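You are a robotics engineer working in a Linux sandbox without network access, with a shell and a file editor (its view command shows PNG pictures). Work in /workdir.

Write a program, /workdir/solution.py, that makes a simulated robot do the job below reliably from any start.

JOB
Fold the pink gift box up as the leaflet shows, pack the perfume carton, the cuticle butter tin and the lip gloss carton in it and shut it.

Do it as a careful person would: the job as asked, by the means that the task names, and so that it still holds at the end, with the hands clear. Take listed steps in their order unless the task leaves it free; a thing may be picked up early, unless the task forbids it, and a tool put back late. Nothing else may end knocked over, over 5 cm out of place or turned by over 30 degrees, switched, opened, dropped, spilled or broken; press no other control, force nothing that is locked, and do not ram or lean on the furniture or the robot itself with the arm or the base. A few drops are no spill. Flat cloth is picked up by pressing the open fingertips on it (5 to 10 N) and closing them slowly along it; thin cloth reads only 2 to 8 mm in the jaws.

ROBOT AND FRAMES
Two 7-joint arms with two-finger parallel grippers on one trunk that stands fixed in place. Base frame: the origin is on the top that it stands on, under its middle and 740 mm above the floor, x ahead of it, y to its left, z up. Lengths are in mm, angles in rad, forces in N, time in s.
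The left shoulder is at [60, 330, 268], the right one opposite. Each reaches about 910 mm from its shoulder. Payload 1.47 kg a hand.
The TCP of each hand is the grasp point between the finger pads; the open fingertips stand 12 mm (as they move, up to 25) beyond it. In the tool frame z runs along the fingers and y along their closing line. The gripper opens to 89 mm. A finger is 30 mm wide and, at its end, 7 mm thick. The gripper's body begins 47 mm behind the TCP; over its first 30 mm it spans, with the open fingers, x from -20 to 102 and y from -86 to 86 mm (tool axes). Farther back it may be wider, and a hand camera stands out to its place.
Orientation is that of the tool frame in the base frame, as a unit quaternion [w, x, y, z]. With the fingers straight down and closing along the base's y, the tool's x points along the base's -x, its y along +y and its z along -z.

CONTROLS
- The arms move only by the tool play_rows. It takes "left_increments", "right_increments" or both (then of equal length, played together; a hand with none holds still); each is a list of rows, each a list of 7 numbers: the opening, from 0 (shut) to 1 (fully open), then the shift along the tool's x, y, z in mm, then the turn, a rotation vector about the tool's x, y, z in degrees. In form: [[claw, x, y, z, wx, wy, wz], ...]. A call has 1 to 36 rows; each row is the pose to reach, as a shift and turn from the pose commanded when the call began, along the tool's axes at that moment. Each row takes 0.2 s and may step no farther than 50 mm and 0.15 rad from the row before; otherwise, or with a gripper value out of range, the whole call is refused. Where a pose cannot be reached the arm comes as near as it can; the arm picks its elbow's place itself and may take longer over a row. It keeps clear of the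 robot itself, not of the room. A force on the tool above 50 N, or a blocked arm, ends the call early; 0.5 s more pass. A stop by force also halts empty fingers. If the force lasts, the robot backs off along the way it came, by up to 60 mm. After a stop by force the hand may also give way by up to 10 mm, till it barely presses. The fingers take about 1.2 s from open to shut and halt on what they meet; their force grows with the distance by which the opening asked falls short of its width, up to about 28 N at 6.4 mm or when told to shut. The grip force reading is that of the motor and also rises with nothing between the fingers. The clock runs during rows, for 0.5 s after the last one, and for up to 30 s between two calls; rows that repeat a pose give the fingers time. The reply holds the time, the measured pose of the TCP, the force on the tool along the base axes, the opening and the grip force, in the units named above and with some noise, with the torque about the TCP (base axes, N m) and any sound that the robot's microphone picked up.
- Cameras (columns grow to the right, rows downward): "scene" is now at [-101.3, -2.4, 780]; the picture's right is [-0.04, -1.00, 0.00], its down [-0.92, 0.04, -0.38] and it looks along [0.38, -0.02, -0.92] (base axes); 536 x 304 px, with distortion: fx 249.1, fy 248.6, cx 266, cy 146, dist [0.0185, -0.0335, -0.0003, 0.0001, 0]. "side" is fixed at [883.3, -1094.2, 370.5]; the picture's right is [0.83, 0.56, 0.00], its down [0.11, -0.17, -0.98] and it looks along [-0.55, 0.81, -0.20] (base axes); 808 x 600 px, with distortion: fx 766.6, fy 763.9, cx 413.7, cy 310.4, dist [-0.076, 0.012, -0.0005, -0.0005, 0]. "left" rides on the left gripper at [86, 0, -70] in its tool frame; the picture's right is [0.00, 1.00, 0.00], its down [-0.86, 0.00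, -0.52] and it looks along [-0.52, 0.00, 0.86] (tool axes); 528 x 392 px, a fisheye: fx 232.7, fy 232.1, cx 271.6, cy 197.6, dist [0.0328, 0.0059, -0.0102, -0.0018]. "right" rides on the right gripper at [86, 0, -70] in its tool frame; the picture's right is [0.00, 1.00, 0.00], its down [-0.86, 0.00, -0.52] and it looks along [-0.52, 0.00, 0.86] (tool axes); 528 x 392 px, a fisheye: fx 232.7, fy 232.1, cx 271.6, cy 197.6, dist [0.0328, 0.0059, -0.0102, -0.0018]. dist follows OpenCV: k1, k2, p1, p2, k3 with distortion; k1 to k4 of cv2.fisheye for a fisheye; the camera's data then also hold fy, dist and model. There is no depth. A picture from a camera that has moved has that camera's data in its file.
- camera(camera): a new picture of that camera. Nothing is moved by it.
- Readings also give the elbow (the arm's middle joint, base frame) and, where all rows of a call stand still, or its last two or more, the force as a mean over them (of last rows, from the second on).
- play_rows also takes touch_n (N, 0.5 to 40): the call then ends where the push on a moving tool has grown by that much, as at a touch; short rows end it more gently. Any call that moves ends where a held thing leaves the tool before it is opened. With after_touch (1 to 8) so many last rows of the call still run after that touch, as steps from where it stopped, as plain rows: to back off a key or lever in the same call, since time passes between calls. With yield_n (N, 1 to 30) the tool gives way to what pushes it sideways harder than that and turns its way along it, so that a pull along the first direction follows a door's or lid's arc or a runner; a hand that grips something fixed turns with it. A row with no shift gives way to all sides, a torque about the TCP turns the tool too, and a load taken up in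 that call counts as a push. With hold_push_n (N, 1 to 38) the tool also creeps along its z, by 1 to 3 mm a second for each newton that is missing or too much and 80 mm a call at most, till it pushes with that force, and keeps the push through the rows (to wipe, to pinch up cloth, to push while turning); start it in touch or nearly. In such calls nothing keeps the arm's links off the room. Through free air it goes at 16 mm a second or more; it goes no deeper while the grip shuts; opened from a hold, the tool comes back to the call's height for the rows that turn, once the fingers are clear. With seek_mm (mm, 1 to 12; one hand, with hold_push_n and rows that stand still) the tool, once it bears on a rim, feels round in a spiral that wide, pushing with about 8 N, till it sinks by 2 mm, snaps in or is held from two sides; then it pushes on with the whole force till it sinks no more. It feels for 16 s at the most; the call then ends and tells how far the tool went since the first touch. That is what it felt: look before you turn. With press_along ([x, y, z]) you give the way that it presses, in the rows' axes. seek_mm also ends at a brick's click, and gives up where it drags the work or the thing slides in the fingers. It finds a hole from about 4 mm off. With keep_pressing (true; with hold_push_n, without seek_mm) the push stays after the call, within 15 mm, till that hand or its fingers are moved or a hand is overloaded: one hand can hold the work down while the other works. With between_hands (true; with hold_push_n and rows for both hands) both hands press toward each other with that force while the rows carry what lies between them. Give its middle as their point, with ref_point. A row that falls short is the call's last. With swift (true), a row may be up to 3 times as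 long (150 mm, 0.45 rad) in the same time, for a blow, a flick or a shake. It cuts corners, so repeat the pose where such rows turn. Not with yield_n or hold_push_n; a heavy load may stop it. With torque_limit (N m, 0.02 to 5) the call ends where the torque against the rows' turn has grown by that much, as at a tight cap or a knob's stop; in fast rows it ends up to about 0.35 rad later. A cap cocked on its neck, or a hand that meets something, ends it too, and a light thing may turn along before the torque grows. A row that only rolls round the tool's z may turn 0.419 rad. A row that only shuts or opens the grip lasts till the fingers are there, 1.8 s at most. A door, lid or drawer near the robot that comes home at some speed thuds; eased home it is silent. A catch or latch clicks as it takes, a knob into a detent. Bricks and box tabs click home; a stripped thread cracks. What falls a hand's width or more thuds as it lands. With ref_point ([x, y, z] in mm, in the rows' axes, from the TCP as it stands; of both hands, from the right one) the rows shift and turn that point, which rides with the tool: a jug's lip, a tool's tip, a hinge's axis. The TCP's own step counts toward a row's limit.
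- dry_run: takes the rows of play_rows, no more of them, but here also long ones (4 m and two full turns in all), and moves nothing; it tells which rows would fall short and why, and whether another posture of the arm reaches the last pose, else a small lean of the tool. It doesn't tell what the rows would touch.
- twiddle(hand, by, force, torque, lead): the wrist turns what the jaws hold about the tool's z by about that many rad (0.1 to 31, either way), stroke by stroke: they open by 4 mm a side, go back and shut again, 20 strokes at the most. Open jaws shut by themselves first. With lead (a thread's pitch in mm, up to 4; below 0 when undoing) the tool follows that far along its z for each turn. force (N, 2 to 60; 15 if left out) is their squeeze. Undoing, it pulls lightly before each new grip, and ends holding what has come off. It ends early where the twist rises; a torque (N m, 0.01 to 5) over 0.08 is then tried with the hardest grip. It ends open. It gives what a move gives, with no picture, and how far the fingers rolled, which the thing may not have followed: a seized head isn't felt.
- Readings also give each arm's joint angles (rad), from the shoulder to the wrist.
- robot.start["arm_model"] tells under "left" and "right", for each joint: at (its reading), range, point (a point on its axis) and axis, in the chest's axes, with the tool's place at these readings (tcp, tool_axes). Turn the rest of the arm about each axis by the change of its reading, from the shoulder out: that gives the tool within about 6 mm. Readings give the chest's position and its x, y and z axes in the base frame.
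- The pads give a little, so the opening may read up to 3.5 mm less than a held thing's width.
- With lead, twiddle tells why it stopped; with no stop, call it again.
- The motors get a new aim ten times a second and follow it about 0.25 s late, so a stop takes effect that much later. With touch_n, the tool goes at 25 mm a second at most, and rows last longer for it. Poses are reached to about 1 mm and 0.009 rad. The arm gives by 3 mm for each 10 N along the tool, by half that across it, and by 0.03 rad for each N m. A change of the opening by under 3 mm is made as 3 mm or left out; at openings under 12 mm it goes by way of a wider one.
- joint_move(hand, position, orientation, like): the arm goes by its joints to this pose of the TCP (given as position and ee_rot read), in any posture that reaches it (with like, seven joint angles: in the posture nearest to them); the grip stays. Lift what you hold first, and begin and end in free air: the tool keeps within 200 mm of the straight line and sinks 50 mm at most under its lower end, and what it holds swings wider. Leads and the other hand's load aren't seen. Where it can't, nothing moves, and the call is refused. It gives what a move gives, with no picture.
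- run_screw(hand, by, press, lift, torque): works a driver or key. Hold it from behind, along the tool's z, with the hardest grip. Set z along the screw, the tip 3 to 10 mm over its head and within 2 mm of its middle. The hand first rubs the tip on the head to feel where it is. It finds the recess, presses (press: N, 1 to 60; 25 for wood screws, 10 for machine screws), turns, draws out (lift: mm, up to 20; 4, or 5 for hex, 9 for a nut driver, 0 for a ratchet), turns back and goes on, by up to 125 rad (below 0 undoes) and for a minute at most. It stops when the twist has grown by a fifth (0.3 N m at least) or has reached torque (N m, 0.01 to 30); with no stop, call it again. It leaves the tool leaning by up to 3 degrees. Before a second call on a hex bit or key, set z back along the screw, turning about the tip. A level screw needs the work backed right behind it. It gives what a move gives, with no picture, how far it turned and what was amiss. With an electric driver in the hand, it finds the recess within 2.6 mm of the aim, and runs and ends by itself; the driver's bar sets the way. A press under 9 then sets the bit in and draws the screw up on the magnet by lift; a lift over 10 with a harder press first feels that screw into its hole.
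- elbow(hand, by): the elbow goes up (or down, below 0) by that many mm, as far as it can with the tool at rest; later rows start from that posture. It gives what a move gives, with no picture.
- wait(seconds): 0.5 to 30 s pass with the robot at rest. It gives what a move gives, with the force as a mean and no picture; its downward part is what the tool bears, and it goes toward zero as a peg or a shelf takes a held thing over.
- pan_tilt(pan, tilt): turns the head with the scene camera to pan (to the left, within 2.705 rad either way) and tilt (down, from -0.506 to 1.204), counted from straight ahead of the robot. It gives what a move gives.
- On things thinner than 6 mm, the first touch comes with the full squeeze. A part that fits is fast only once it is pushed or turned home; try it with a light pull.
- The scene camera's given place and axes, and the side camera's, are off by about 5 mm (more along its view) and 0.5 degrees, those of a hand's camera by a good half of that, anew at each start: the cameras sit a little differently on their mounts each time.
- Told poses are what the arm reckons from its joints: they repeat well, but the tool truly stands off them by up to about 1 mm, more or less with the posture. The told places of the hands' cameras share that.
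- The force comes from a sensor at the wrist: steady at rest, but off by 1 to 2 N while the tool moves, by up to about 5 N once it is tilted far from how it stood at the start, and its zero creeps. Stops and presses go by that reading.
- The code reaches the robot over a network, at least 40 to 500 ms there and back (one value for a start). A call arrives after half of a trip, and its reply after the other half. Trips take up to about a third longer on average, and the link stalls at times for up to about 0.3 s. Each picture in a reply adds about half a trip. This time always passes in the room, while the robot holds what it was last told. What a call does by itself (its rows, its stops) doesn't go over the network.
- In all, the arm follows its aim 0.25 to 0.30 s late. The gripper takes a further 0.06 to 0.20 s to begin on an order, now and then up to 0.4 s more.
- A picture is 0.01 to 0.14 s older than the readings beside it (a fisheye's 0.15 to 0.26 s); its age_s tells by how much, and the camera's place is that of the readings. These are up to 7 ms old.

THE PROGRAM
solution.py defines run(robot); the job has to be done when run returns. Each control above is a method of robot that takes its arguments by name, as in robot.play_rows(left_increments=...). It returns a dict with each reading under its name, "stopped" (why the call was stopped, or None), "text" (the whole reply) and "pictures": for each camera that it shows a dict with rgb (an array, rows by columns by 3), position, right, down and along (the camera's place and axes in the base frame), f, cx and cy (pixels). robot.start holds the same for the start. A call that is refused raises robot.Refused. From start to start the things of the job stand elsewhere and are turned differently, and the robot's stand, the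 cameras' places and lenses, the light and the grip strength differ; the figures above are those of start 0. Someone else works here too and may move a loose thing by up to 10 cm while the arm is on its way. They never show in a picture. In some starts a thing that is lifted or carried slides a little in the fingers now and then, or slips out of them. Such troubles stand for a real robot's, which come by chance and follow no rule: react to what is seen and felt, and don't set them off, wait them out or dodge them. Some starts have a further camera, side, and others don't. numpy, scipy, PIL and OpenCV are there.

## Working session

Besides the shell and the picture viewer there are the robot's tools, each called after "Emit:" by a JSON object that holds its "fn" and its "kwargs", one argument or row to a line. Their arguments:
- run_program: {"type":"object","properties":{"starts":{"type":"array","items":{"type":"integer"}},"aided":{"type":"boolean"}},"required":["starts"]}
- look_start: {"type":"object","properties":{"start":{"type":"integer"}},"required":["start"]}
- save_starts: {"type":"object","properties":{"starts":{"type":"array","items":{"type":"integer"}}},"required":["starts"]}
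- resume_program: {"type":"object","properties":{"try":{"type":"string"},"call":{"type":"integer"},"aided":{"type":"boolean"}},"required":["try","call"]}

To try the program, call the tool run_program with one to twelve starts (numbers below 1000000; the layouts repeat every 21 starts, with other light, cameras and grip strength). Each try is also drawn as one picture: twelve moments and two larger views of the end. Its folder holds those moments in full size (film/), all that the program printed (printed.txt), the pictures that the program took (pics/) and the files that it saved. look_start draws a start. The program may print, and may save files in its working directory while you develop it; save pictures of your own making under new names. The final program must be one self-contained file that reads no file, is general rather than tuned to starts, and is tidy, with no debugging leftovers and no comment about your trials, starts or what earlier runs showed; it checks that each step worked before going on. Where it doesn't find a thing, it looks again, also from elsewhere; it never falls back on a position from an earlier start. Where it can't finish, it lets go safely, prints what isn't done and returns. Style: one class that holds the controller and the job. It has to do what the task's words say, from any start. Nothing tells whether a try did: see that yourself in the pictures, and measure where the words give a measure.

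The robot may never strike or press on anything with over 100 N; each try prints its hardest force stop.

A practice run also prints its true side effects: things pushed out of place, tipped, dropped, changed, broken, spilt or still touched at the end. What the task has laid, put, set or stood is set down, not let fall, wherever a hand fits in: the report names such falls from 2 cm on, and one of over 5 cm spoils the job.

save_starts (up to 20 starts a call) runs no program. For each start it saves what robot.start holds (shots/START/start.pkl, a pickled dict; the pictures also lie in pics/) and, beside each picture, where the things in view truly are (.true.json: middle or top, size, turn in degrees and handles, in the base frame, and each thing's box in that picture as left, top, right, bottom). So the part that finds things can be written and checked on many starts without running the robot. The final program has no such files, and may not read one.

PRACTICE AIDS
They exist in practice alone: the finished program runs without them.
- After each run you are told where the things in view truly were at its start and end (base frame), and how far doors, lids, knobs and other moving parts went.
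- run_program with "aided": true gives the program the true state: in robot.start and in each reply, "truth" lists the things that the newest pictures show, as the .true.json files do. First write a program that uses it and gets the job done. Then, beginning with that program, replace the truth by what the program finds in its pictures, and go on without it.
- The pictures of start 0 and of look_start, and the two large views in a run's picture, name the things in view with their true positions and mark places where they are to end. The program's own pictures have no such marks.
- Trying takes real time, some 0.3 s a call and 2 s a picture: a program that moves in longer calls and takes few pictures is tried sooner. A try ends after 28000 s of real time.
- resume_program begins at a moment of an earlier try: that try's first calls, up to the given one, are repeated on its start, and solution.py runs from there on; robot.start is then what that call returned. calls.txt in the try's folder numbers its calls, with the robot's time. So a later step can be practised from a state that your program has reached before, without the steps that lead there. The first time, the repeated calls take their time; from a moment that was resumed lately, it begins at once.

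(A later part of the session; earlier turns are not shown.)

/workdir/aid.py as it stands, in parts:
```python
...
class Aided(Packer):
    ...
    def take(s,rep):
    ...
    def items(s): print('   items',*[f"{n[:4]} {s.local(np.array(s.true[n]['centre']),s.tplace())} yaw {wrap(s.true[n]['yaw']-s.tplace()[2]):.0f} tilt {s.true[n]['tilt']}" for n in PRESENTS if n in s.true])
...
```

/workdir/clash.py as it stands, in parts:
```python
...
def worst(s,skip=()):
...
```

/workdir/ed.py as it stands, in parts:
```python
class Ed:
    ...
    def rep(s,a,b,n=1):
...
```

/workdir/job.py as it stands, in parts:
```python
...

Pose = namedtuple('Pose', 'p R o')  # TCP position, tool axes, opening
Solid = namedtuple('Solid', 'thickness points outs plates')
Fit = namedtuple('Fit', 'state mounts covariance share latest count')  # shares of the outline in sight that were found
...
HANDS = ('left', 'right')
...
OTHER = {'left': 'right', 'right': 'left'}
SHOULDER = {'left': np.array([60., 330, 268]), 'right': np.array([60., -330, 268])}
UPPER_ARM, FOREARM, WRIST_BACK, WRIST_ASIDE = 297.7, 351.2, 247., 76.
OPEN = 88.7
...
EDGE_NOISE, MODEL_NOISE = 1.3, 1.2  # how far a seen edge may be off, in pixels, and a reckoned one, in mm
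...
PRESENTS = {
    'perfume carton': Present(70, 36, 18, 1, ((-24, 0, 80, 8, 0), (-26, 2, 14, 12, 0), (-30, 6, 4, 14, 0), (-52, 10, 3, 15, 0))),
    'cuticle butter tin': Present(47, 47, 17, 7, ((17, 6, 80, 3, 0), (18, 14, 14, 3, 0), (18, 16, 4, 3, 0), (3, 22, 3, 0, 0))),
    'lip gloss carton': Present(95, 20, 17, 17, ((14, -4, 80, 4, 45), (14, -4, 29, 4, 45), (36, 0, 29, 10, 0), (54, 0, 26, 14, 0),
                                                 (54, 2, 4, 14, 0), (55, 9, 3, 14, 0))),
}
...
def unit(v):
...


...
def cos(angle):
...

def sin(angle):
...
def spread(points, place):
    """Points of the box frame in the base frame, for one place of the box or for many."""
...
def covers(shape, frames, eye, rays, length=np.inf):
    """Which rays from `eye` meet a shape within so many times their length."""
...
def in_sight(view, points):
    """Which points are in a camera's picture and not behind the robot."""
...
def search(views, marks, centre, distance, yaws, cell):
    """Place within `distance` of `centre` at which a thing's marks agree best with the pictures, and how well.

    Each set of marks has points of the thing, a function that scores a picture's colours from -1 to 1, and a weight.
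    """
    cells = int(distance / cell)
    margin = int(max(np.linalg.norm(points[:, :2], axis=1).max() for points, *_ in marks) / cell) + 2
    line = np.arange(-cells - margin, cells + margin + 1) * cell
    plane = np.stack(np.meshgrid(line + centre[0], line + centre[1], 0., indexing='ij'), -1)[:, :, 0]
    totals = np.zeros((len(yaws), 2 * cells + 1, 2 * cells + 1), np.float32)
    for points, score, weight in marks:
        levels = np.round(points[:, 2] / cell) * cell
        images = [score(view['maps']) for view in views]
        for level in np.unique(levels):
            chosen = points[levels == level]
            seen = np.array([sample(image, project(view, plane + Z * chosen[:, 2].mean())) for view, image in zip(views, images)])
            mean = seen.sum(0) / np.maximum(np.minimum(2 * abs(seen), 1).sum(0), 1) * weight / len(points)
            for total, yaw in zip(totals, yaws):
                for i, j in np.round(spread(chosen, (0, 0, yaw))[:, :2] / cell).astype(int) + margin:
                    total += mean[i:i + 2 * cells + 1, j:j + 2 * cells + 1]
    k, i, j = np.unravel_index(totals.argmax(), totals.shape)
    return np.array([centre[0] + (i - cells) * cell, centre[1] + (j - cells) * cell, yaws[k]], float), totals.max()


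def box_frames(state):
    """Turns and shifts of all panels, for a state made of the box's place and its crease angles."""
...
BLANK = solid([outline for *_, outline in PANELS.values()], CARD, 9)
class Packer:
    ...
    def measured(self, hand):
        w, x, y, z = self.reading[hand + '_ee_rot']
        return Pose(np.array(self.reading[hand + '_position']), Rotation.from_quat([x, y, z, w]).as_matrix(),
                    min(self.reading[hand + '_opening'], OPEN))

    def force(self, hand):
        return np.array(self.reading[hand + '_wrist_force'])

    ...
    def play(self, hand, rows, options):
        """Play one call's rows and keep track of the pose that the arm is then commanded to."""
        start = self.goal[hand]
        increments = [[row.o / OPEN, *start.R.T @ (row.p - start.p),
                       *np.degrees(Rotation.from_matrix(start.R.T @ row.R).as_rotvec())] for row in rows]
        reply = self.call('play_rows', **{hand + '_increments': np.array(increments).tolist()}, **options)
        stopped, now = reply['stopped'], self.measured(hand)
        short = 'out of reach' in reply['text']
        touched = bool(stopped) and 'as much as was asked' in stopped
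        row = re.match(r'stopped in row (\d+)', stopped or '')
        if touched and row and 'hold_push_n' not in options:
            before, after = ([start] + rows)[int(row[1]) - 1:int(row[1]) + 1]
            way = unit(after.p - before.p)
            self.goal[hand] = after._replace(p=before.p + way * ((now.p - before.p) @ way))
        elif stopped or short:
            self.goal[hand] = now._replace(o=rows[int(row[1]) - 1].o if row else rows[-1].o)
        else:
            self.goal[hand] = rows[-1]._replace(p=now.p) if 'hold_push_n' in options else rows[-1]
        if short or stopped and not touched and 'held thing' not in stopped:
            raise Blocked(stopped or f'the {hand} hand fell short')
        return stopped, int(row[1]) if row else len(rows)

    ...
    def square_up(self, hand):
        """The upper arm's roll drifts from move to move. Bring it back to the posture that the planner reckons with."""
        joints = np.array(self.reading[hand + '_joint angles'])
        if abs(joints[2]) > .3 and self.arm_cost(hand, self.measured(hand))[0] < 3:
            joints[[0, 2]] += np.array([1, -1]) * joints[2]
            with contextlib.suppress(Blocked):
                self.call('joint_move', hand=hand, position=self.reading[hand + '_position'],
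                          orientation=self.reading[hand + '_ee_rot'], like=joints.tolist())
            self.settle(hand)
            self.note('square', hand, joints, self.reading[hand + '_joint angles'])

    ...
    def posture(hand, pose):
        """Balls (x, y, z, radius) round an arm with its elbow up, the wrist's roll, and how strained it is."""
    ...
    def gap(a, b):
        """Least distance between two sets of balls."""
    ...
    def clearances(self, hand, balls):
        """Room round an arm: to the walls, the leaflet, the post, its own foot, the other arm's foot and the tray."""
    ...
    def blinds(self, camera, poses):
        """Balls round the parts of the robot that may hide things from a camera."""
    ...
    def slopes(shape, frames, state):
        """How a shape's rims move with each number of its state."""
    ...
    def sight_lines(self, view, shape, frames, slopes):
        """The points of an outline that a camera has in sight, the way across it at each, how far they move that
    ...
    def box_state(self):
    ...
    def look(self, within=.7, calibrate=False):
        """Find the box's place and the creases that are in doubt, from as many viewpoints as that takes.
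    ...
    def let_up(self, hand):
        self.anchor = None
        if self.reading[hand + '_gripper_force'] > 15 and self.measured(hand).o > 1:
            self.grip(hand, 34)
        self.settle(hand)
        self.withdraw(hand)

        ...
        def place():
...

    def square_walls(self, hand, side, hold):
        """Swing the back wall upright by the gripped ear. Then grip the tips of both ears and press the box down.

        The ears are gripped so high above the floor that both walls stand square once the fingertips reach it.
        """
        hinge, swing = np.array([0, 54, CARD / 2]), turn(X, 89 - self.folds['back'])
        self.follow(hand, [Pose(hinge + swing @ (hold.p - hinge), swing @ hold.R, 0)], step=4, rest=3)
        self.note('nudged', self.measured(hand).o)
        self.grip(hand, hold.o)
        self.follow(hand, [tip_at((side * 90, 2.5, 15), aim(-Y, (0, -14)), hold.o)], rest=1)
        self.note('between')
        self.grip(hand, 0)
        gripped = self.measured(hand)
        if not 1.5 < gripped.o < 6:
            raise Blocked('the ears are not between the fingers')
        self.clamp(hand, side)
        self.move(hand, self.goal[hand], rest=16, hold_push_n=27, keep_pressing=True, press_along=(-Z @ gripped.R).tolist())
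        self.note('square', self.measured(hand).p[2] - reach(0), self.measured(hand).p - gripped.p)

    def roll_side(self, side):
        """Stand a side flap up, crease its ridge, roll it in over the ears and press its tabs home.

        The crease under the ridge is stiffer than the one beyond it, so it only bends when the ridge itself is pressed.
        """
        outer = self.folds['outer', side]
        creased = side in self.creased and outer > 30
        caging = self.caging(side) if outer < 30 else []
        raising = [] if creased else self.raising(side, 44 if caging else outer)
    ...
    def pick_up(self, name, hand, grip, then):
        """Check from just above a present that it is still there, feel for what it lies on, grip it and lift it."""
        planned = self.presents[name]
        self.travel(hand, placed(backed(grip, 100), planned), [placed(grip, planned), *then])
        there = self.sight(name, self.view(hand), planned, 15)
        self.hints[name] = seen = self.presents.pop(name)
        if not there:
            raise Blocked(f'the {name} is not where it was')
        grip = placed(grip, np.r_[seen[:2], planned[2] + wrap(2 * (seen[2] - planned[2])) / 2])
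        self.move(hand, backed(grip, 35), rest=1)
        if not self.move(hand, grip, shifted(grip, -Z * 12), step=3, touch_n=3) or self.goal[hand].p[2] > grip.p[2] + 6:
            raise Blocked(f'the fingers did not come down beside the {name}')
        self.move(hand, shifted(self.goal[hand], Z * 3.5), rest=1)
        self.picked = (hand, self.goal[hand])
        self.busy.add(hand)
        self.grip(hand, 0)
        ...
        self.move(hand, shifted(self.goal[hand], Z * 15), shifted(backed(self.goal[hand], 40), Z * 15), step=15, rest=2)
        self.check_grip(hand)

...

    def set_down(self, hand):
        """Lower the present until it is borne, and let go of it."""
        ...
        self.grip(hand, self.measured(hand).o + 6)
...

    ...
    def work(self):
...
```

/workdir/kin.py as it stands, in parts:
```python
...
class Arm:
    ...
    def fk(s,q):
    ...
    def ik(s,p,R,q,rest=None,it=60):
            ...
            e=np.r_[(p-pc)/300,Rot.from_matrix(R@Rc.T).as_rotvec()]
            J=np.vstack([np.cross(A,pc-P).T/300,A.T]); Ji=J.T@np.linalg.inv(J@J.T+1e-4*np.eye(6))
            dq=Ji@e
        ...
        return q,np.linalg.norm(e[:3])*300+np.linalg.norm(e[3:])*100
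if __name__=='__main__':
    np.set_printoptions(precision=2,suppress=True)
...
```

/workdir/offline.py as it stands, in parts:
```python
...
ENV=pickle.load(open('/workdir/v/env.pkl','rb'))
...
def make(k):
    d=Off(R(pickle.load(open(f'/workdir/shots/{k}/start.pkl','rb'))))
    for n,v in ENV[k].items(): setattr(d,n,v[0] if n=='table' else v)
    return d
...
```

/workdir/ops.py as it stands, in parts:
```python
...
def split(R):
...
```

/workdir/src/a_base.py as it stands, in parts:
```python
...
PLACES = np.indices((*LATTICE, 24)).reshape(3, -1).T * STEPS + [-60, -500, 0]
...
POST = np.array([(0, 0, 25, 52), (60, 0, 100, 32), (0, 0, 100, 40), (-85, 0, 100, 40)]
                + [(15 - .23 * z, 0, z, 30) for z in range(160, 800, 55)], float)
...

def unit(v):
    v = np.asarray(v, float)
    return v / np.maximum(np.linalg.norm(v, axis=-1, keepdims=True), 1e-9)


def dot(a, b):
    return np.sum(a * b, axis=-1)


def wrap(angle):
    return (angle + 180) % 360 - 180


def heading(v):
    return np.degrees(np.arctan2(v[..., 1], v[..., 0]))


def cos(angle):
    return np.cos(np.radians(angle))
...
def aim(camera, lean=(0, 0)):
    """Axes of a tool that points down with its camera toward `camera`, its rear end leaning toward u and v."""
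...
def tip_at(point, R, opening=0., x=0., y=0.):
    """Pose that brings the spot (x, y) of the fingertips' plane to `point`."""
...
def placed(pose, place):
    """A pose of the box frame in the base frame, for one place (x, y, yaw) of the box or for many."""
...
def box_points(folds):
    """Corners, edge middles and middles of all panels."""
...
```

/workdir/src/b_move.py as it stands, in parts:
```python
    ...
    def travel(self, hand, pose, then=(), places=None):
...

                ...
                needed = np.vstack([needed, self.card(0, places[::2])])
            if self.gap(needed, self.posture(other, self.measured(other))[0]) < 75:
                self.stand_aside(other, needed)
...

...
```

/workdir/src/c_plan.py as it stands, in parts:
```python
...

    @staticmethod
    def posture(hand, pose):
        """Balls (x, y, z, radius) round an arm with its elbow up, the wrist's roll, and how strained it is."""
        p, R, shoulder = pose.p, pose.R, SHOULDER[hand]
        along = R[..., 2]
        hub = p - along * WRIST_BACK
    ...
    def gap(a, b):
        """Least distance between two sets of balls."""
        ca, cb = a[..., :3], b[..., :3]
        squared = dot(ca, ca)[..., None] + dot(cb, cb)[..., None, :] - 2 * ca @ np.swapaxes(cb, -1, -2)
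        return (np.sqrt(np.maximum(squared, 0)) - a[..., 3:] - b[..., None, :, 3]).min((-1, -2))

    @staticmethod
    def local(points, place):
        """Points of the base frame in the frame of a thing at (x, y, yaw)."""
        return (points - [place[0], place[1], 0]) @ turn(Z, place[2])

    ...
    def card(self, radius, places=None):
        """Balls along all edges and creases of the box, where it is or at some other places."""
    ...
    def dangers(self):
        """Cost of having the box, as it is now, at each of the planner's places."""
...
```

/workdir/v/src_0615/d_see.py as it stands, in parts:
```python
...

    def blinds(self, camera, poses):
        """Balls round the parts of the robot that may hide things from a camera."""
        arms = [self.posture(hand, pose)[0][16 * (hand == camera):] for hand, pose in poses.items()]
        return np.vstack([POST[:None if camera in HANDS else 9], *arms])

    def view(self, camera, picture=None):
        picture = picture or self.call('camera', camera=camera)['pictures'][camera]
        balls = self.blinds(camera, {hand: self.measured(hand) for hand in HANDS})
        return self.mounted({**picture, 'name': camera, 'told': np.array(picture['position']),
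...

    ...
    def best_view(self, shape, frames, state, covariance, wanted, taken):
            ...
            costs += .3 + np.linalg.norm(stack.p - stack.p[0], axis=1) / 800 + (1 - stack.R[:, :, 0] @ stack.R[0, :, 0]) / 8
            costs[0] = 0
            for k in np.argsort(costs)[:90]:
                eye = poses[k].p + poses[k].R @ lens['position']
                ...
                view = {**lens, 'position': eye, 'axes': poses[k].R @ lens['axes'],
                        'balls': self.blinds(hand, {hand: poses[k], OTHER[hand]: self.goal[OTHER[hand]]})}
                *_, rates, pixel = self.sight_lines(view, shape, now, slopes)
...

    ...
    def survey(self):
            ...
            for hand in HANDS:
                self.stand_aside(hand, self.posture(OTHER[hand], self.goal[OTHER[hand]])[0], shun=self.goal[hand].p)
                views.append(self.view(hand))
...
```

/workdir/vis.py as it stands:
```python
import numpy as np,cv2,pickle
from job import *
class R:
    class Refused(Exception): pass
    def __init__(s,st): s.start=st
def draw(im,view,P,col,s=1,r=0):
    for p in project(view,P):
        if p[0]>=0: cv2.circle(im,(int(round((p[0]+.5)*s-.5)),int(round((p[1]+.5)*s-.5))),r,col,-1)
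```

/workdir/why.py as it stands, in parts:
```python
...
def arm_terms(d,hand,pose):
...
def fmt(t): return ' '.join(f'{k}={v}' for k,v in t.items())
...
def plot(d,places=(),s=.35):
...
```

```bash
cd /workdir; cat > sim.py <<'EOF'
"""kinematic dry run of the whole job: python sim.py k [k..]  -> v/sim/k.txt, states v/sim/k_NNNN.pkl"""
import sys,time,json,os,traceback
from offline import *
import job
from kin import Arm
np.set_printoptions(precision=0,suppress=True,linewidth=200)
os.makedirs('/workdir/v/sim',exist_ok=True)
class Fake:
    class Refused(Exception): pass
    def __init__(s,st):
        s.start=st; s.arm={h:Arm(st,h) for h in HANDS}; s.q={h:np.array(st[h+'_joint angles']) for h in HANDS}; s.o={h:OPEN for h in HANDS}; s.t=0; s.watch=None
        s.cmd={h:s.arm[h].fk(s.q[h])[:2] for h in HANDS}
    def reply(s,text=''):
        r=dict(text=text,stopped=None,t=s.t)
        for h in HANDS:
            p,R,P,A=s.arm[h].fk(s.q[h]); x,y,z,w=Rotation.from_matrix(R).as_quat()
            r.update({h+'_position':p,h+'_ee_rot':[w,x,y,z],h+'_opening':s.o[h],h+'_gripper_force':20*(s.o[h]<1),h+'_wrist_force':np.zeros(3),h+'_joint angles':s.q[h].tolist()})
        return r
    def play_rows(s,left_increments=None,right_increments=None,**o):
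        h,rows=('left',left_increments) if left_increments else ('right',right_increments); p0,R0=s.cmd[h]; text=''
        for k,r in enumerate(rows):
            p,R=p0+R0@r[1:4],R0@Rotation.from_rotvec(np.radians(r[4:])).as_matrix(); s.o[h]=r[0]*OPEN
            s.q[h],e=s.arm[h].ik(p,R,s.q[h],it=6); s.cmd[h]=(p,R); s.t+=.2
            if k%2==0 or k==len(rows)-1: s.watch(h)
            if e>4: text='out of reach'; s.cmd[h]=s.arm[h].fk(s.q[h])[:2]; break
        s.t+=.8; return s.reply(text)
    def wait(s,seconds): s.t+=seconds; return s.reply()
    def joint_move(s,hand,position,orientation,like):
        s.q[hand],e=s.arm[hand].ik(*s.cmd[hand],like,rest=lambda q:np.array(like)-q); s.t+=2; return s.reply()
def caller():
    f=sys._getframe(2); return f.f_code.co_name
class Sim(Packer):
    def __init__(s,k,seed=0):
        st=pickle.load(open(f'/workdir/shots/{k}/start.pkl','rb')); s.k=k; s.n=0; s.out=open(f'/workdir/v/sim/{k}.txt','w'); s.t0=time.process_time()
        super().__init__(Fake(st)); s.robot.watch=s.watch; s.reading=s.robot.reply(); s.goal={h:s.measured(h) for h in HANDS}; s.rng=np.random.default_rng(seed); s.worst={}; s.flip=0
        T=json.load(open(f'/workdir/shots/{k}/pics/000_scene.true.json'))['things']
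        for c in HANDS: T+=json.load(open(f'/workdir/shots/{k}/pics/000_{c}.true.json'))['things']
        s.items={t['name']:(0,np.r_[t['centre'][:2],t['yaw']]) for t in T if t['name'] in PRESENTS}
    def say(s,*a): print(f'#{s.n} [{s.robot.t:.0f}/{time.process_time()-s.t0:.0f}]',*a,file=s.out,flush=True)
    def call(s,c,**a): s.n+=1; return super().call(c,**a)
    def true_balls(s,h):
        p,R,P,A=s.robot.arm[h].fk(s.robot.q[h]); b=s.posture(h,Pose(p,R,s.robot.o[h]))[0]; sh,el,wr=SHOULDER[h],P[3],P[4]; hub=p-R[:,2]*WRIST_BACK
        sg=1 if h=='left' else -1; fore,up=unit(wr-el),unit(el-sh); left=np.array([-np.sin(s.robot.q[h][0]),np.cos(s.robot.q[h][0]),0]); left=unit(np.cross(Z,wr-sh))
        o4,o2,i6=[sg*a*np.sign(a@left) for a in (A[3],A[1],-A[5])]; i6=-abs(1)*sg*A[5]*np.sign(A[5]@left)
        b[16:32+1,:3]=[wr,(wr+hub)/2,wr+60*i6,wr-70*fore+55*i6,*[el+fore*d for d in (80,145,210,280)],el,el+80*o4,el+65*o4+70*fore,*[sh+up*d for d in (110,175,240)],sh-80*o2,sh-65*o2+80*up,sh][:17]
        return b
    def watch(s,h):
        b=s.true_balls(h); c=s.clearances(h,b); g=s.gap(b[13:],o:=s.true_balls(OTHER[h])); g=min(g,s.gap(b,o[13:]))
        for n,v,lim in zip(('wall','leaf','post','own','arm'),(*c[:4],g),(0,5,0,22,30)):
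            if v<lim and v<s.worst.get(h[0]+n,(999,))[0]: s.worst[h[0]+n]=(int(v),s.n)
    def note(s,*a):
        if a[0]=='step':
            if s.worst: s.say('WORST',s.worst)
            s.worst={}; s.say('STEP',a[1]); s.save()
        elif a[0]=='plan' and (a[1]!='route' or a[3]>2.5): s.say(*[round(float(x),1) if isinstance(x,(float,np.floating)) else x for x in a[1:]])
    KEEP='place folds table leaflet tray goal n doubts presents hints packing_sides busy locked creased clicks caution picked items reading shunned mount_doubt'.split()
    def save(s): pickle.dump({**{k:getattr(s,k) for k in s.KEEP},'robot':{k:getattr(s.robot,k) for k in ('q','o','cmd','t')}},open(f'/workdir/v/sim/{s.k}_{s.n:04d}.pkl','wb'))
    def load_state(s,n):
        D=pickle.load(open(f'/workdir/v/sim/{s.k}_{n:04d}.pkl','rb')); s.robot.__dict__.update(D.pop('robot')); s.__dict__.update(D)
    def view(s,camera,picture=None):
        if picture: return super().view(camera,picture)
        s.n+=1; s.robot.t+=.5; balls=s.blinds(camera,{h:s.measured(h) for h in HANDS})
        if camera=='scene': return super().view(camera,s.robot.start['pictures']['scene'])
        L,P=s.lenses[camera],s.measured(camera); ax=P.R@L['axes']; eye=P.p+P.R@L['position']
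        return {**L,'position':eye,'told':eye,'axes':ax,'right':ax[:,0],'down':ax[:,1],'along':ax[:,2],'balls':balls}
    def scan_creases(s,views,state,*a): return state
    def fit(s,views,shape,frames,colour,state,doubt,expected=None):
        known=np.linalg.inv(block_diag(np.diag(np.square(doubt)),s.mount_doubt)); now,sl=frames(state),s.slopes(shape,frames,state); n=0
        for v in views:
            *_,rates,pixel=s.sight_lines(v,shape,now,sl); known=known+rates.T*(.6/np.hypot(pixel*EDGE_NOISE,MODEL_NOISE)**2)@rates; n+=len(pixel)
        return Fit(state,s.mounts,np.linalg.inv(known),.8,.8,n)
    def survey(s):
        for n,v in ENV[s.k].items(): setattr(s,n,v[0] if n=='table' else v)
        for j,n in enumerate(PRESENTS): s.items.setdefault(n,(0,np.r_[spread(np.array([[(j-1)*75,0,0]]),s.tray)[0,:2],s.tray[2]+90]))
        s.look(calibrate=True)
    def where(s,name):
        inside,p=s.items[name]; return np.r_[spread(p[None]*[1,1,0],s.place)[0,:2],p[2]+s.place[2]] if inside else p
    def sight(s,name,view,centre,distance):
        p=s.where(name); ok=np.linalg.norm((p-centre)[:2])<distance and in_sight(view,np.array([[*p[:2],22]]))[0]
        if ok and s.items[name][0]: ok=not covers(BLANK,box_frames(s.box_state()),view['position'],np.array([[*p[:2],22]])-view['position'],.98)[0]
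        if ok: s.presents[name]=p
        return ok
    def pack(s,name):
        super().pack(name); u,v=PRESENTS[name].way[-1][:2]; s.items[name]=(1,np.array([u*s.packing_sides[0],v,90.]))
    def drag(s,spots,shift,twist):
        before=s.place; super().drag(spots,shift,twist); s.place=s.place+(s.place-before)*s.rng.uniform(-.25,.15)+s.rng.normal(0,(2,2,1))
    def move(s,hand,*poses,**o):
        if 'touch_n' in o and sys._getframe(1).f_code.co_name in('touch','pick_up','set_down'):
            g=s.goal[hand]; e=poses[0] if len(poses)>1 else g._replace(p=g.p+(poses[-1].p-g.p)*.5); super().move(hand,e); return 'touch'
        return super().move(hand,*poses,**o)
    def load(s,*a): s.n+=1
    def force(s,hand): s.flip+=10; return np.array([0,0,s.flip])
    def lift_edge(s,*a): super().lift_edge(*a); return True
    def measured(s,hand):
        P=super().measured(hand); c=sys._getframe(1).f_code.co_name
        return P._replace(o={'square_walls':3,'roll_side':9.3,'check_grip':30,'set_down':30}.get(c,P.o))
    def press(s,hand,force): super().press(hand,force); s.clicks+=2
    def shut_lid(s): super().shut_lid(); s.folds['lid']=75
    def press_lid(s): super().press_lid()
def simulate(k):
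    os.system(f'rm -f /workdir/v/sim/{k}_*.pkl'); d=Sim(k); job.print=lambda *a:d.say('PRINT',*a)
    try: d.work()
    except Exception: d.say('CRASH',traceback.format_exc()[-900:])
    d.say('END',d.worst)
if __name__=='__main__':
    for k in sys.argv[1:]: simulate(int(k))
EOF
cat > ss.py <<'EOF'
"""story of sim runs"""
import sys,re
for k in sys.argv[1:]:
    out=[]; last=''
    for l in open(f'/workdir/v/sim/{k}.txt'):
        m=re.match(r'#(\d+) (\[\d+/\d+\]) (.*)',l.rstrip())
        if not m: out.append(l.rstrip()[-150:]); continue
        n,t,x=m.groups(); last=n+t
        if x.startswith('STEP'): w=x[5:].split(); out.append('| '+w[0]+''.join(a[0] for a in w[2:4]))
        elif x.startswith('PRINT'): out.append(f'<{n} '+re.sub(r'Trying again to [^:]*: ','',x[6:])[:60]+'>')
        elif x.startswith(('WORST','END')): out.append(re.sub(r"[' ]|WORST|END",'',x).replace('{}',''))
        elif x.startswith('drag'): out.append('t' if not x.endswith(' 0') else 'd')
        elif x.startswith('route'): s=x.split(); out.append(f'~{s[1][0]}{s[2]}@{n}')
        elif re.match(r'[\d.]+ (left|right) \[',x): s=x.split(); out.append('='+s[0]+s[1][0])
        elif x.startswith('CRASH'): out.append(x)
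    s=' '.join(out); s=re.sub(r'=[\d.]+[lr] ([dt]) ',r'\1',s); s=re.sub(r'=[\d.]+[lr] (?==|~[lr][\d.]+@\d+ =)','c',s)
    print(k,last,s.replace('=',''))
EOF
export OMP_NUM_THREADS=1; (timeout 550 python -m cProfile -o v/prof3.out sim.py 3 &  timeout 550 python sim.py 15; wait); python ss.py 3 15; python - <<'EOF'
import pstats; pstats.Stats('/workdir/v/prof3.out').sort_stats('cumtime').print_stats(28)
EOF
```

```text
3 728[1805/365] | foldfw tttttdddttd3.1l {lwall:(-11,129)} | bendtf c0.2r | foldbw c3.6r | turnfe c0.4l | turnbe c1.0l | turnfe c0.8r {larm:(4,301),rarm:(5,302)} | turnbe c0.7l {rarm:(6,312)} | bendsf c0.9r | rollsw c0.5r | tiplb c0.3r | bendsf c0.4r | rollsw c2.7l {larm:(20,529),rarm:(24,498)} | packpc 0.5r | packcb 0.4r | packlg 1.1r | foldtf c0.2r | foldwo c1.7l | foldwo 0.6r | bringld c0.4r {rpost:(-29,690),rarm:(17,707)} | presslh 0.0l <728 The box is folded, packed and shut.> 
15 639[1562/259] {lwall:(0,1)} | foldfw tt0.6l | bendtf c0.1r | foldbw c0.0r | turnfe c0.0l | turnbe c0.2l | turnfe c0.0r | turnbe 0.0r | bendsf 0.0r | rollsw c0.0r | tiplb c0.1r | bendsf c0.1l | rollsw c0.2l | packpc 1.2l ~l4.1@442 | packcb 0.2r | packlg 6.8r | foldtf c0.0r | foldwo c0.1l | foldwo c0.0r | bringld c0.2r | presslh 0.0r <639 The box is folded, packed and shut.> 
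Fri Dec 25 06:18:11 2026    /workdir/v/prof3.out

         161225521 function calls (161210163 primitive calls) in 375.172 seconds

   Ordered by: cumulative time
   List reduced from 2545 to 28 due to restriction <28>

   ncalls  tottime  percall  cumtime  percall filename:lineno(function)
    398/1    0.004    0.000  375.237  375.237 {built-in method builtins.exec}
        1    0.000    0.000  375.237  375.237 sim.py:1(<module>)
        1    0.000    0.000  374.701  374.701 sim.py:100(simulate)
        1    0.000    0.000  374.647  374.647 /workdir/job.py:1822(work)
       24    0.002    0.000  361.825   15.076 /workdir/job.py:1773(ensure)
        1    0.000    0.000  261.818  261.818 /workdir/job.py:1793(fold_tray)
       12    0.000    0.000  248.658   20.722 /workdir/job.py:1790(bend)
       20    0.003    0.000  235.432   11.772 /workdir/job.py:1214(prepare)
       89    1.125    0.013  147.523    1.658 /workdir/job.py:984(best_view)
       46    0.032    0.001  143.990    3.130 /workdir/job.py:1048(look)
       15    2.460    0.164  130.599    8.707 /workdir/job.py:832(carry_plan)
   104231   96.263    0.001  120.511    0.001 /workdir/job.py:635(gap)
    45714   20.944    0.000   97.357    0.002 /workdir/job.py:591(posture)
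   161/73    0.886    0.006   90.138    1.235 /workdir/job.py:776(rate)
    12071    0.170    0.000   90.060    0.007 /workdir/job.py:675(arm_cost)
        1    0.000    0.000   78.272   78.272 /workdir/job.py:1815(fold_lid)
      131    0.028    0.000   69.549    0.531 /workdir/job.py:552(travel)
    15678    1.418    0.000   65.455    0.004 /workdir/job.py:666(clearances)
    10927    1.686    0.000   54.503    0.005 /workdir/job.py:933(sight_lines)
  4690230   53.924    0.000   53.924    0.000 {method 'reduce' of 'numpy.ufunc' objects}
      369    0.194    0.001   52.326    0.142 /workdir/job.py:705(route)
      453    0.188    0.000   50.041    0.110 /workdir/job.py:728(costs_of)
        1    0.000    0.000   45.959   45.959 /workdir/job.py:1332(fold_front)
    10927    1.552    0.000   45.261    0.004 /workdir/job.py:322(contour)
        4    0.005    0.001   44.862   11.215 /workdir/job.py:1398(fold_ear)
     2421    2.249    0.001   43.348    0.018 /workdir/job.py:680(box_cost)
    10868    0.237    0.000   42.025    0.004 /workdir/job.py:916(blinds)
```

```bash
cd /workdir; sed -i 's/np\.cross(/cross(/g' src/*.py; python - <<'EOF'
from ed import Ed
with Ed('src/a_base.py') as rep:
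    rep('''def unit(v):
    v = np.asarray(v, float)
    return v / np.maximum(np.linalg.norm(v, axis=-1, keepdims=True), 1e-9)


def dot(a, b):
    return np.sum(a * b, axis=-1)
''','''def dot(a, b):
    return np.einsum('...i,...i', a, b)


def cross(a, b):
    a, b = np.asarray(a), np.asarray(b)
    return a.take((1, 2, 0), -1) * b.take((2, 0, 1), -1) - a.take((2, 0, 1), -1) * b.take((1, 2, 0), -1)


def unit(v):
    v = np.asarray(v, float)
    return v / np.sqrt(dot(v, v) + 1e-18)[..., None]
''')
with Ed('src/c_plan.py') as rep:
    rep('''        """Least distance between two sets of balls."""
        ca, cb = a[..., :3], b[..., :3]
        squared = dot(ca, ca)[..., None] + dot(cb, cb)[..., None, :] - 2 * ca @ np.swapaxes(cb, -1, -2)
        return (np.sqrt(np.maximum(squared, 0)) - a[..., 3:] - b[..., None, :, 3]).min((-1, -2))
''','''        """Least distance between two sets of balls."""
        a, b = np.float32(a), np.float32(b)
        apart = -2 * b[..., :3] @ np.swapaxes(a[..., :3], -1, -2)
        apart += dot(a[..., :3], a[..., :3])[..., None, :] + 1
        apart += dot(b[..., :3], b[..., :3])[..., None]
        np.sqrt(apart, out=apart)
        apart -= b[..., 3:]
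        return (apart.min(-2) - a[..., 3]).min(-1).astype(float)
''')
with Ed('src/d_see.py') as rep:
    rep('''    def blinds(self, camera, poses):
        """Balls round the parts of the robot that may hide things from a camera."""
        arms = [self.posture(hand, pose)[0][16 * (hand == camera):] for hand, pose in poses.items()]
        return np.vstack([POST[:None if camera in HANDS else 9], *arms])
''','''    @staticmethod
    def blinds(camera, arms):
        """Of the balls round the post and both arms, those that may hide things from a camera."""
        return np.vstack([POST[:None if camera in HANDS else 9], *(arms[hand][16 * (hand == camera):] for hand in HANDS)])
''')
    rep("self.blinds(camera, {hand: self.measured(hand) for hand in HANDS})","self.blinds(camera, {hand: self.arm(hand) for hand in HANDS})")
    rep("""            costs[0] = 0
""","""            costs[0], other = 0, {OTHER[hand]: self.arm(OTHER[hand])}
""")
    rep("self.blinds(hand, {hand: poses[k], OTHER[hand]: self.goal[OTHER[hand]]})","self.blinds(hand, {hand: balls[k], **other})")
    rep("self.posture(OTHER[hand], self.goal[OTHER[hand]])[0], shun","self.arm(OTHER[hand]), shun")
with Ed('src/b_move.py') as rep:
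    rep("self.posture(other, self.measured(other))[0]","self.arm(other)")
with Ed('src/c_plan.py') as rep:
    rep('''    @staticmethod
    def gap(''','''    def arm(self, hand):
        return self.posture(hand, self.measured(hand))[0]

    @staticmethod
    def gap(''')
with Ed('sim.py') as rep:
    rep("s.blinds(camera,{h:s.measured(h) for h in HANDS})","s.blinds(camera,{h:s.arm(h) for h in HANDS})")
EOF
sed -i 's/np\.cross(/job.cross(/g' sim.py; sed -i 's/np.cross(A,pc-P)/cross(A,pc-P)/; 1a from job import cross' kin.py
python build.py; cat src/a_bb_vision.py | sed -n 50,150p; python - <<'EOF'
import time
from offline import *
d=make(3); P=placed(tip_at((0,0,30),aim(X)),PLACES[:3000]); t=time.time(); b=d.posture('left',P)[0]; print(time.time()-t)
for f in (lambda:d.gap(b[:,:-4],POST),lambda:d.gap(b,b[::-1]),lambda:d.gap(b[:1000,:24],d.card(5)),lambda:d.clearances('left',b),lambda:d.dangers()):
    t=time.time(); f(); print(round(time.time()-t,3))
print(len(d.card(5)),len(box_points(d.folds)))
EOF
```

```text
    return cv2.remap(image, pixels.astype(np.float32), None, cv2.INTER_LINEAR)


def rectangle(length, width, corner=0.):
    """Outline of a rectangle with round corners."""
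    return [(np.sign(cos(quarter)) * (length / 2 - corner) + corner * cos(quarter + by),
             np.sign(sin(quarter)) * (width / 2 - corner) + corner * sin(quarter + by))
            for quarter in (45, 135, 225, 315) for by in ((-45, -22.5, 0, 22.5, 45) if corner else (0,))]


def grid(xs, ys, z=0.):
    return np.array([(x, y, z) for x in xs for y in ys], float)


def solid(outlines, thickness, spacing):
    """Plates with these outlines: points along their rims, the way out at each, and the plate that each is on."""
    rims = []
    for plate, outline in enumerate(outlines):
        corners = np.c_[outline, np.full(len(outline), thickness / 2)]
        for start, end in zip(corners, np.roll(corners, -1, 0)):
            out = unit(cross(end - start, Z))
            count = round(np.linalg.norm(end - start) / spacing)
            rims += [(start + (end - start) * (k + .5) / count, out * np.sign(out @ (start - corners.mean(0))), plate)
                     for k in range(count)]
    return Solid(thickness, *map(np.array, zip(*rims)))


def rim(shape, frames):
    R, t = frames
    return np.einsum('nij,nj->ni', R[shape.plates], shape.points) + t[shape.plates]


def covers(shape, frames, eye, rays, length=np.inf):
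    """Which rays from `eye` meet a shape within so many times their length."""
    met = np.zeros(len(rays), bool)
    for plate, (R, t) in enumerate(zip(*frames)):
        start, ways = (eye - t) @ R, rays @ R + 1e-9
        far = (shape.thickness / 2 - start[2]) / ways[:, 2]
        own = shape.plates == plate
        beyond = (start + ways * far[:, None]) @ shape.outs[own].T - dot(shape.points[own], shape.outs[own])
        met |= (far > 0) & (far < length) & (beyond.max(1) < .5)
    return met


def contour(shape, frames, eye):
    """The outline of a shape's faces as seen from `eye`: which rim points are on it, where, and the way across it."""
    R, middle = frames[0][shape.plates], rim(shape, frames)
    out, up, rays = np.einsum('nij,nj->ni', R, shape.outs), R[:, :, 2], unit(middle - eye)
    facing = dot(rays, up)
    below = (facing > 0) != (dot(rays, out) < 0) * (shape.thickness > CARD)
    points = middle + up * np.where(below, -.5, .5)[:, None] * shape.thickness
    across = unit(cross(rays, cross(up, out)))
    across *= np.sign(dot(across, out))[:, None]
    on = abs(facing) > .12
    for far in (3, 8):
        on &= ~covers(shape, frames, eye, points + far * across - eye)
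    return on, points[on], across[on]


def hidden(eye, points, balls):
    """Which points lie behind one of the balls."""
    rays, centres = points - eye, balls[:, :3] - eye
    along = unit(rays) @ centres.T
    return ((dot(centres, centres) - along ** 2 < balls[:, 3] ** 2) & (along > 0)
            & (along < np.linalg.norm(rays, axis=1)[:, None])).any(1)


def in_sight(view, points):
    """Which points are in a camera's picture and not behind the robot."""
    column, row = project(view, points).T
    aside = abs(column - view['cx'])
    last = view['cy'] * 2 - 12 if view['name'] == 'scene' else np.where(aside > 175, 320, 222)
    return (row > 10) & (row < last) & (aside < view['cx'] - 20) & ~hidden(view['position'], points, view['balls'])


def find_edges(view, colour, points, across, span):
    """By how many pixels the edge of a colour lies out across an expected outline, and how clear it is."""
    steps, rows = np.arange(-span - 8, span + 9), np.arange(len(points))
    pixel = np.linalg.norm(points - view['position'], axis=1)[:, None, None] / view['f']
    pixels = project(view, points[:, None] + across[:, None] * pixel * steps[:, None])
    values, lit = (sample(view['maps'][name], pixels) for name in (colour, 'lit'))

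    def mean(profile, first, last):
        return np.mean([profile[:, 8 + k:9 + k + 2 * span] for k in range(first, last + 1)], 0)
    within, without = mean(values, -4, -2), mean(values, 2, 4)
    slope = np.minimum(mean(values, -2, -1), 1.2) - mean(values, 1, 2)
    clear = np.minimum(np.minimum(within, 1) - without, 1)
    if colour not in PRESENTS:
        clear *= (mean(lit, 4, 8) > .8) & (mean(lit, -7, -3) > .8)
    best = (clear + .5 * slope - .25 * (steps[8:-8] / span) ** 2).argmax(1)
    share = (mean(values, -2, 2) - mean(values, 3, 4)) / np.maximum(mean(values, -4, -3) - mean(values, 3, 4), .2)
    return steps[best + 8] + np.clip(5 * share[rows, best] - 2.5, -1.5, 1.5), ramp(clear[rows, best], .25, .5)


def search(views, marks, centre, distance, yaws, cell):
    """Place within `distance` of `centre` at which a thing's marks agree best with the pictures, and how well.

    Each set of marks has points of the thing, a function that scores a picture's colours from -1 to 1, and a weight.
    """
    cells = int(distance / cell)
    margin = int(max(np.linalg.norm(points[:, :2], axis=1).max() for points, *_ in marks) / cell) + 2
0.010180473327636719
0.017
0.044
0.048
0.037
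1.088
312 103
```

```bash
cd /workdir; export OMP_NUM_THREADS=1; (python sim.py 7 2 10 8 4 13 11 0 14 5 > v/s1.log 2>&1 & python sim.py 18 12 6 9 16 17 19 1 > v/s2.log 2>&1 &) ; sleep 540; python ss.py 7 2 10 18 12 6
```

```text
7 1266[2760/277] {rarm:(12,22)} | foldfw ddddddtdddtddddttdtdddtdttttdt<276 the box does not come to a place where the hands can work on> {rarm:(-38,277),larm:(-32,95)} | foldfw tttttttttttdddtdddtttttttttttt<523 the box does not come to a place where the hands can work on> {larm:(-38,279),rarm:(-30,524)} | foldfw tttttttttttttttdttttttddtdddtd<778 the box does not come to a place where the hands can work on> {rarm:(-30,526),larm:(14,558)} | foldfw dddtdttttttttttttttttttttttdtd<1028 the box does not come to a place where the hands can work on> {rarm:(-9,1029),larm:(12,813)} | foldfw ddddtdtdddddtddttddtdttdtttttt<1264 the box does not come to a place where the hands can work on> <1266 Stopped: could not fold the front wall up. Not done: fold th> {rarm:(-37,1130),larm:(1,1059)}
2 696[1715/211] | foldfw ttttddt2.5l {lwall:(-11,93)} | bendtf c0.1r | foldbw c2.5r {rarm:(13,164)} | turnfe c0.2l {rarm:(13,167)} | turnbe c1.0l | turnfe c0.6r | turnbe c0.3r | bendsf 1.3r | rollsw c0.5r | tiplb c0.2r | bendsf c0.5r | rollsw c2.6l {larm:(20,479),rarm:(26,448)} | packpc 0.6r | packcb 0.5r | packlg 0.7r | foldtf c0.1r | foldwo c1.3l | foldwo c0.3r | bringld c0.4r | presslh 0.0l <696 The box is folded, packed and shut.> 
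10 169[455/41] | foldfw tdtd0.6l | bendtf c5.9r | foldbw c0.0r | turnfe c1.9l
18 1273[2632/223] {lleaf:(-185,1),rarm:(-2,18),larm:(11,17)} | foldfw dddddddddddddddttttttttttttttt~r3.5@292 <294 the box does not come to a place where the hands can work on> {rarm:(-66,257),larm:(-59,258),lwall:(-22,187)} | foldfw tttttttttttttttttttttttttttttt<555 the box does not come to a place where the hands can work on> {rarm:(-75,304),larm:(-70,386)} | foldfw tttttttttttttttttttttttttttttt<796 the box does not come to a place where the hands can work on> {rarm:(19,587),larm:(22,597)} | foldfw tttttttttttttttttttttttttttttt<1032 the box does not come to a place where the hands can work on> | foldfw tttttttttttttddtdttttttttttttt<1271 the box does not come to a place where the hands can work on> <1273 Stopped: could not fold the front wall up. Not done: fold th> {rarm:(24,1106)}
12 724[1798/242] | foldfw ddddttdtdd0.8r {rarm:(24,55),larm:(28,84)} | bendtf c0.1r | foldbw c1.2r | turnfe c0.1r {rarm:(11,205),larm:(20,206)} | turnbe c0.2r | turnfe c0.1l | turnbe c0.6l | bendsf 0.1l | rollsw c2.6r {rleaf:(1,380)} | tiplb c0.1r | bendsf c0.0l | rollsw c0.8l | packpc 0.5r | packcb 0.1r | packlg 1.3r | foldtf c0.2r {rarm:(22,606)} | foldwo c0.5l {rarm:(2,619),larm:(1,620)} | foldwo c1.2r {rarm:(8,650),larm:(10,651)} | bringld c0.4l {rarm:(22,679)} | presslh 0.0r <724 The box is folded, packed and shut.> 
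6 258[677/65] | foldfw tdtdtd1.1l | bendtf c4.8r {rarm:(28,119)} | foldbw c1.6r | turnfe c0.4r | turnbe 0.2r | turnfe c0.0r | turnbe c0.0r
```

```bash
cd /workdir; python - <<'EOF'
from why import *
ims=[]
for k,pl in ((7,[]),(18,[]),(3,[(165,-50,140)]),(12,[])):
    d=make(k); print(k,d.table.round(),d.leaflet.round(),d.tray.round(),d.place.round()); im=plot(d,[np.array(p,float) for p in pl]); cv2.putText(im,str(k),(10,20),0,.7,(0,0,0)); ims.append(im)
cv2.imwrite('v/plots.png',np.vstack([np.hstack(ims[:2]),np.hstack(ims[2:])]))
EOF
grep -E "^#[0-9]+ \S+ [0-9.]+ (left|right) \[" v/sim/7.txt | head -31 | cut -d' ' -f3-9 | tr '\n' ';'
```

```text
7 [ 288. -215.  270.] [ 343. -297.  267.] [  56. -556.  -84.] [  42. -169.  -84.]
18 [ 290. -223.  270.] [ 338. -169.  279.] [  82. -527.   19.] [  55. -163.  -84.]
3 [ 337. -166.  270.] [ 385. -170.  271.] [ 214. -550.  206.] [  98. -140.  -87.]
12 [ 337. -167.  270.] [ 369. -239.  253.] [ 108. -560.  118.] [ 119. -155.  -71.]
82.2 right [  42. -169. ;162.2 right [  21. -117. ;148.7 right [ 44. -59. -83.] (1,;129.9 right [ 41.  36. -83.];89.2 right [142.  75. -84.] (1,;96.2 right [243. 118. -83.] (1, array([1.,;94.2 right [245.  75. -82.] (1,;131.3 right [ 196.  147. -113.];142.7 right [ 298.  145. -113.];157.2 right [ 344.  146. -113.];127.9 right [ 249.  147. -111.];62.1 right [167. 117. -67.] (1, array([1.,;46.6 right [167.  29. -65.] (1,;73.2 right [129.  13. -66.] (1,;60.3 right [ 88.  54. -65.];67.8 right [109.  99. -66.] (1,;42.7 right [103.  21. -39.] (1,;80.6 right [129. 136. -77.] (1, array([1.,;66.6 right [188.  73. -76.] (1,;119.0 right [ 133.  140. -105.];162.4 right [  91.  ;137.8 right [  70.  144.;105.8 right [ 166.  106. -103.];188.0 right [ 148.  176. -126.];158.9 right [ 123.  118. -125.];3214.6 right [ 163.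  256. -176.];1022.2 right [ 126.  197. -154.];213.5 right [ 112.  155. -139.];199.8 right [ 116.   89.;243.0 right [  79.  ;215.8 right [  76.  104.;
```

View /workdir/v/plots.png

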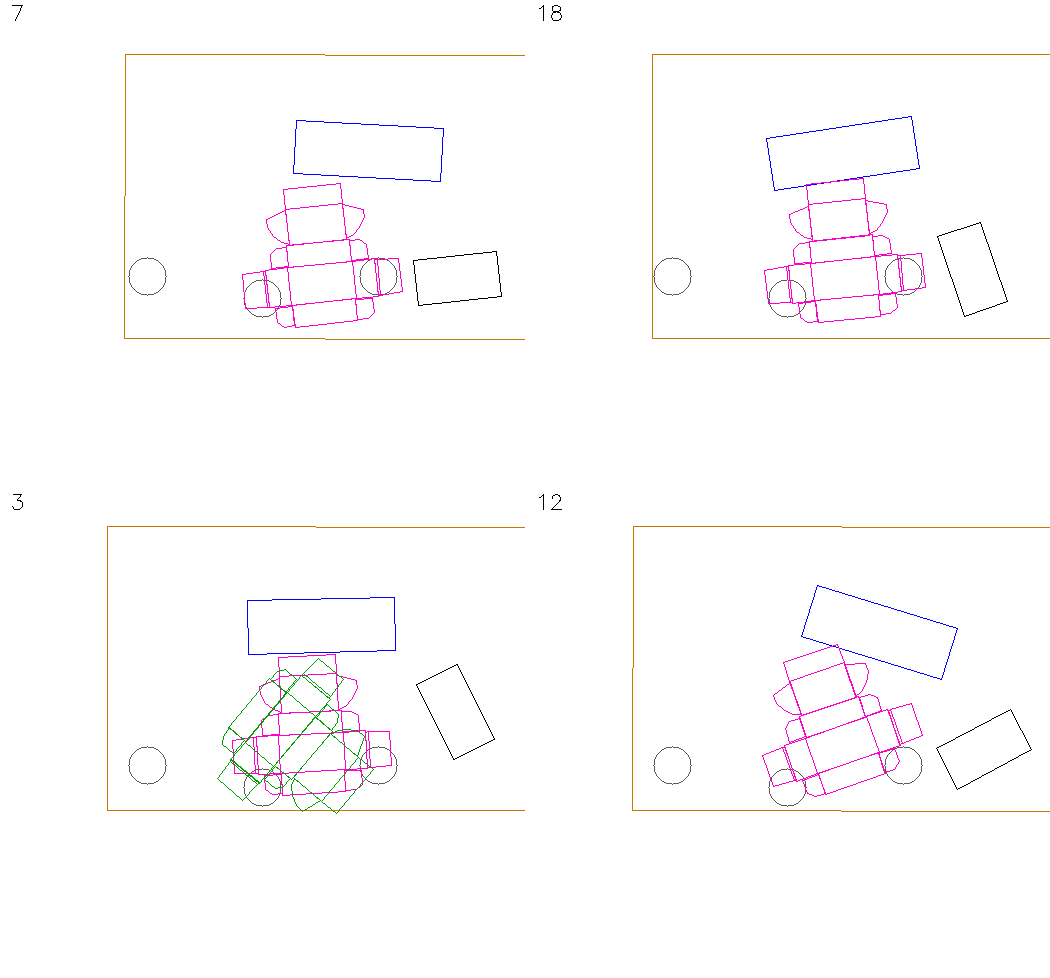

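```bash
cd /workdir; python - <<'EOF'
from why import *
import glob
for k in (7,18,3,2,12,4):
    d=make(k); print(k,d.reading['left_joint angles'],d.reading['left_elbow'],fmt(arm_terms(d,'left',d.goal['left'])[0]), 'side' in d.reading['pictures'])
V=pickle.load(open('runs/072_start28/surveyviews.pkl','rb')); ims=[cv2.resize(v['rgb'],(536,304)) for v in V if v['name']=='scene'][:6]
cv2.imwrite('v/sv.png',np.vstack([np.hstack(ims[:2]),np.hstack(ims[2:4]),np.hstack(ims[4:6])])[...,::-1])
EOF
```

```text
7 [0.792, 0.084, 0.072, 1.63, -0.007, 1.426, -2.278] [110.9, 272.9, 555.9] p=[388. -51. 337.] strain=0.0 roll=-130 wall=23 leaf=116 post=201 own=314 col=235 tray=512 cost=0.5 True
18 [0.581, 0.379, 0.162, 1.47, -0.063, 1.297, -2.391] [186.0, 237.0, 521.0] p=[502. -50. 257.] strain=0.0 roll=-139 wall=39 leaf=-185 post=194 own=333 col=304 tray=498 cost=216.5 True
3 [0.599, 0.318, 0.227, 1.593, -0.075, 1.237, -2.302] [169.1, 241.0, 531.1] p=[458. -71. 245.] strain=0.0 roll=-134 wall=96 leaf=34 post=198 own=340 col=264 tray=400 cost=0.4 True
2 [0.531, 0.185, 0.199, 1.667, -0.037, 1.293, -2.403] [145.0, 268.0, 547.1] p=[462. -16. 280.] strain=0.0 roll=-139 wall=68 leaf=62 post=194 own=322 col=298 tray=488 cost=0.1 True
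12 [0.702, 0.291, 0.093, 1.585, -0.028, 1.267, -2.344] [159.2, 240.1, 534.0] p=[458. -64. 258.] strain=0.0 roll=-135 wall=92 leaf=66 post=197 own=335 col=268 tray=502 cost=0.1 True
4 [0.785, 0.124, 0.108, 1.587, -0.014, 1.433, -2.246] [117.9, 264.1, 552.2] p=[386. -68. 335.] strain=0.0 roll=-129 wall=82 leaf=135 post=202 own=318 col=223 tray=436 cost=0.0 True
```

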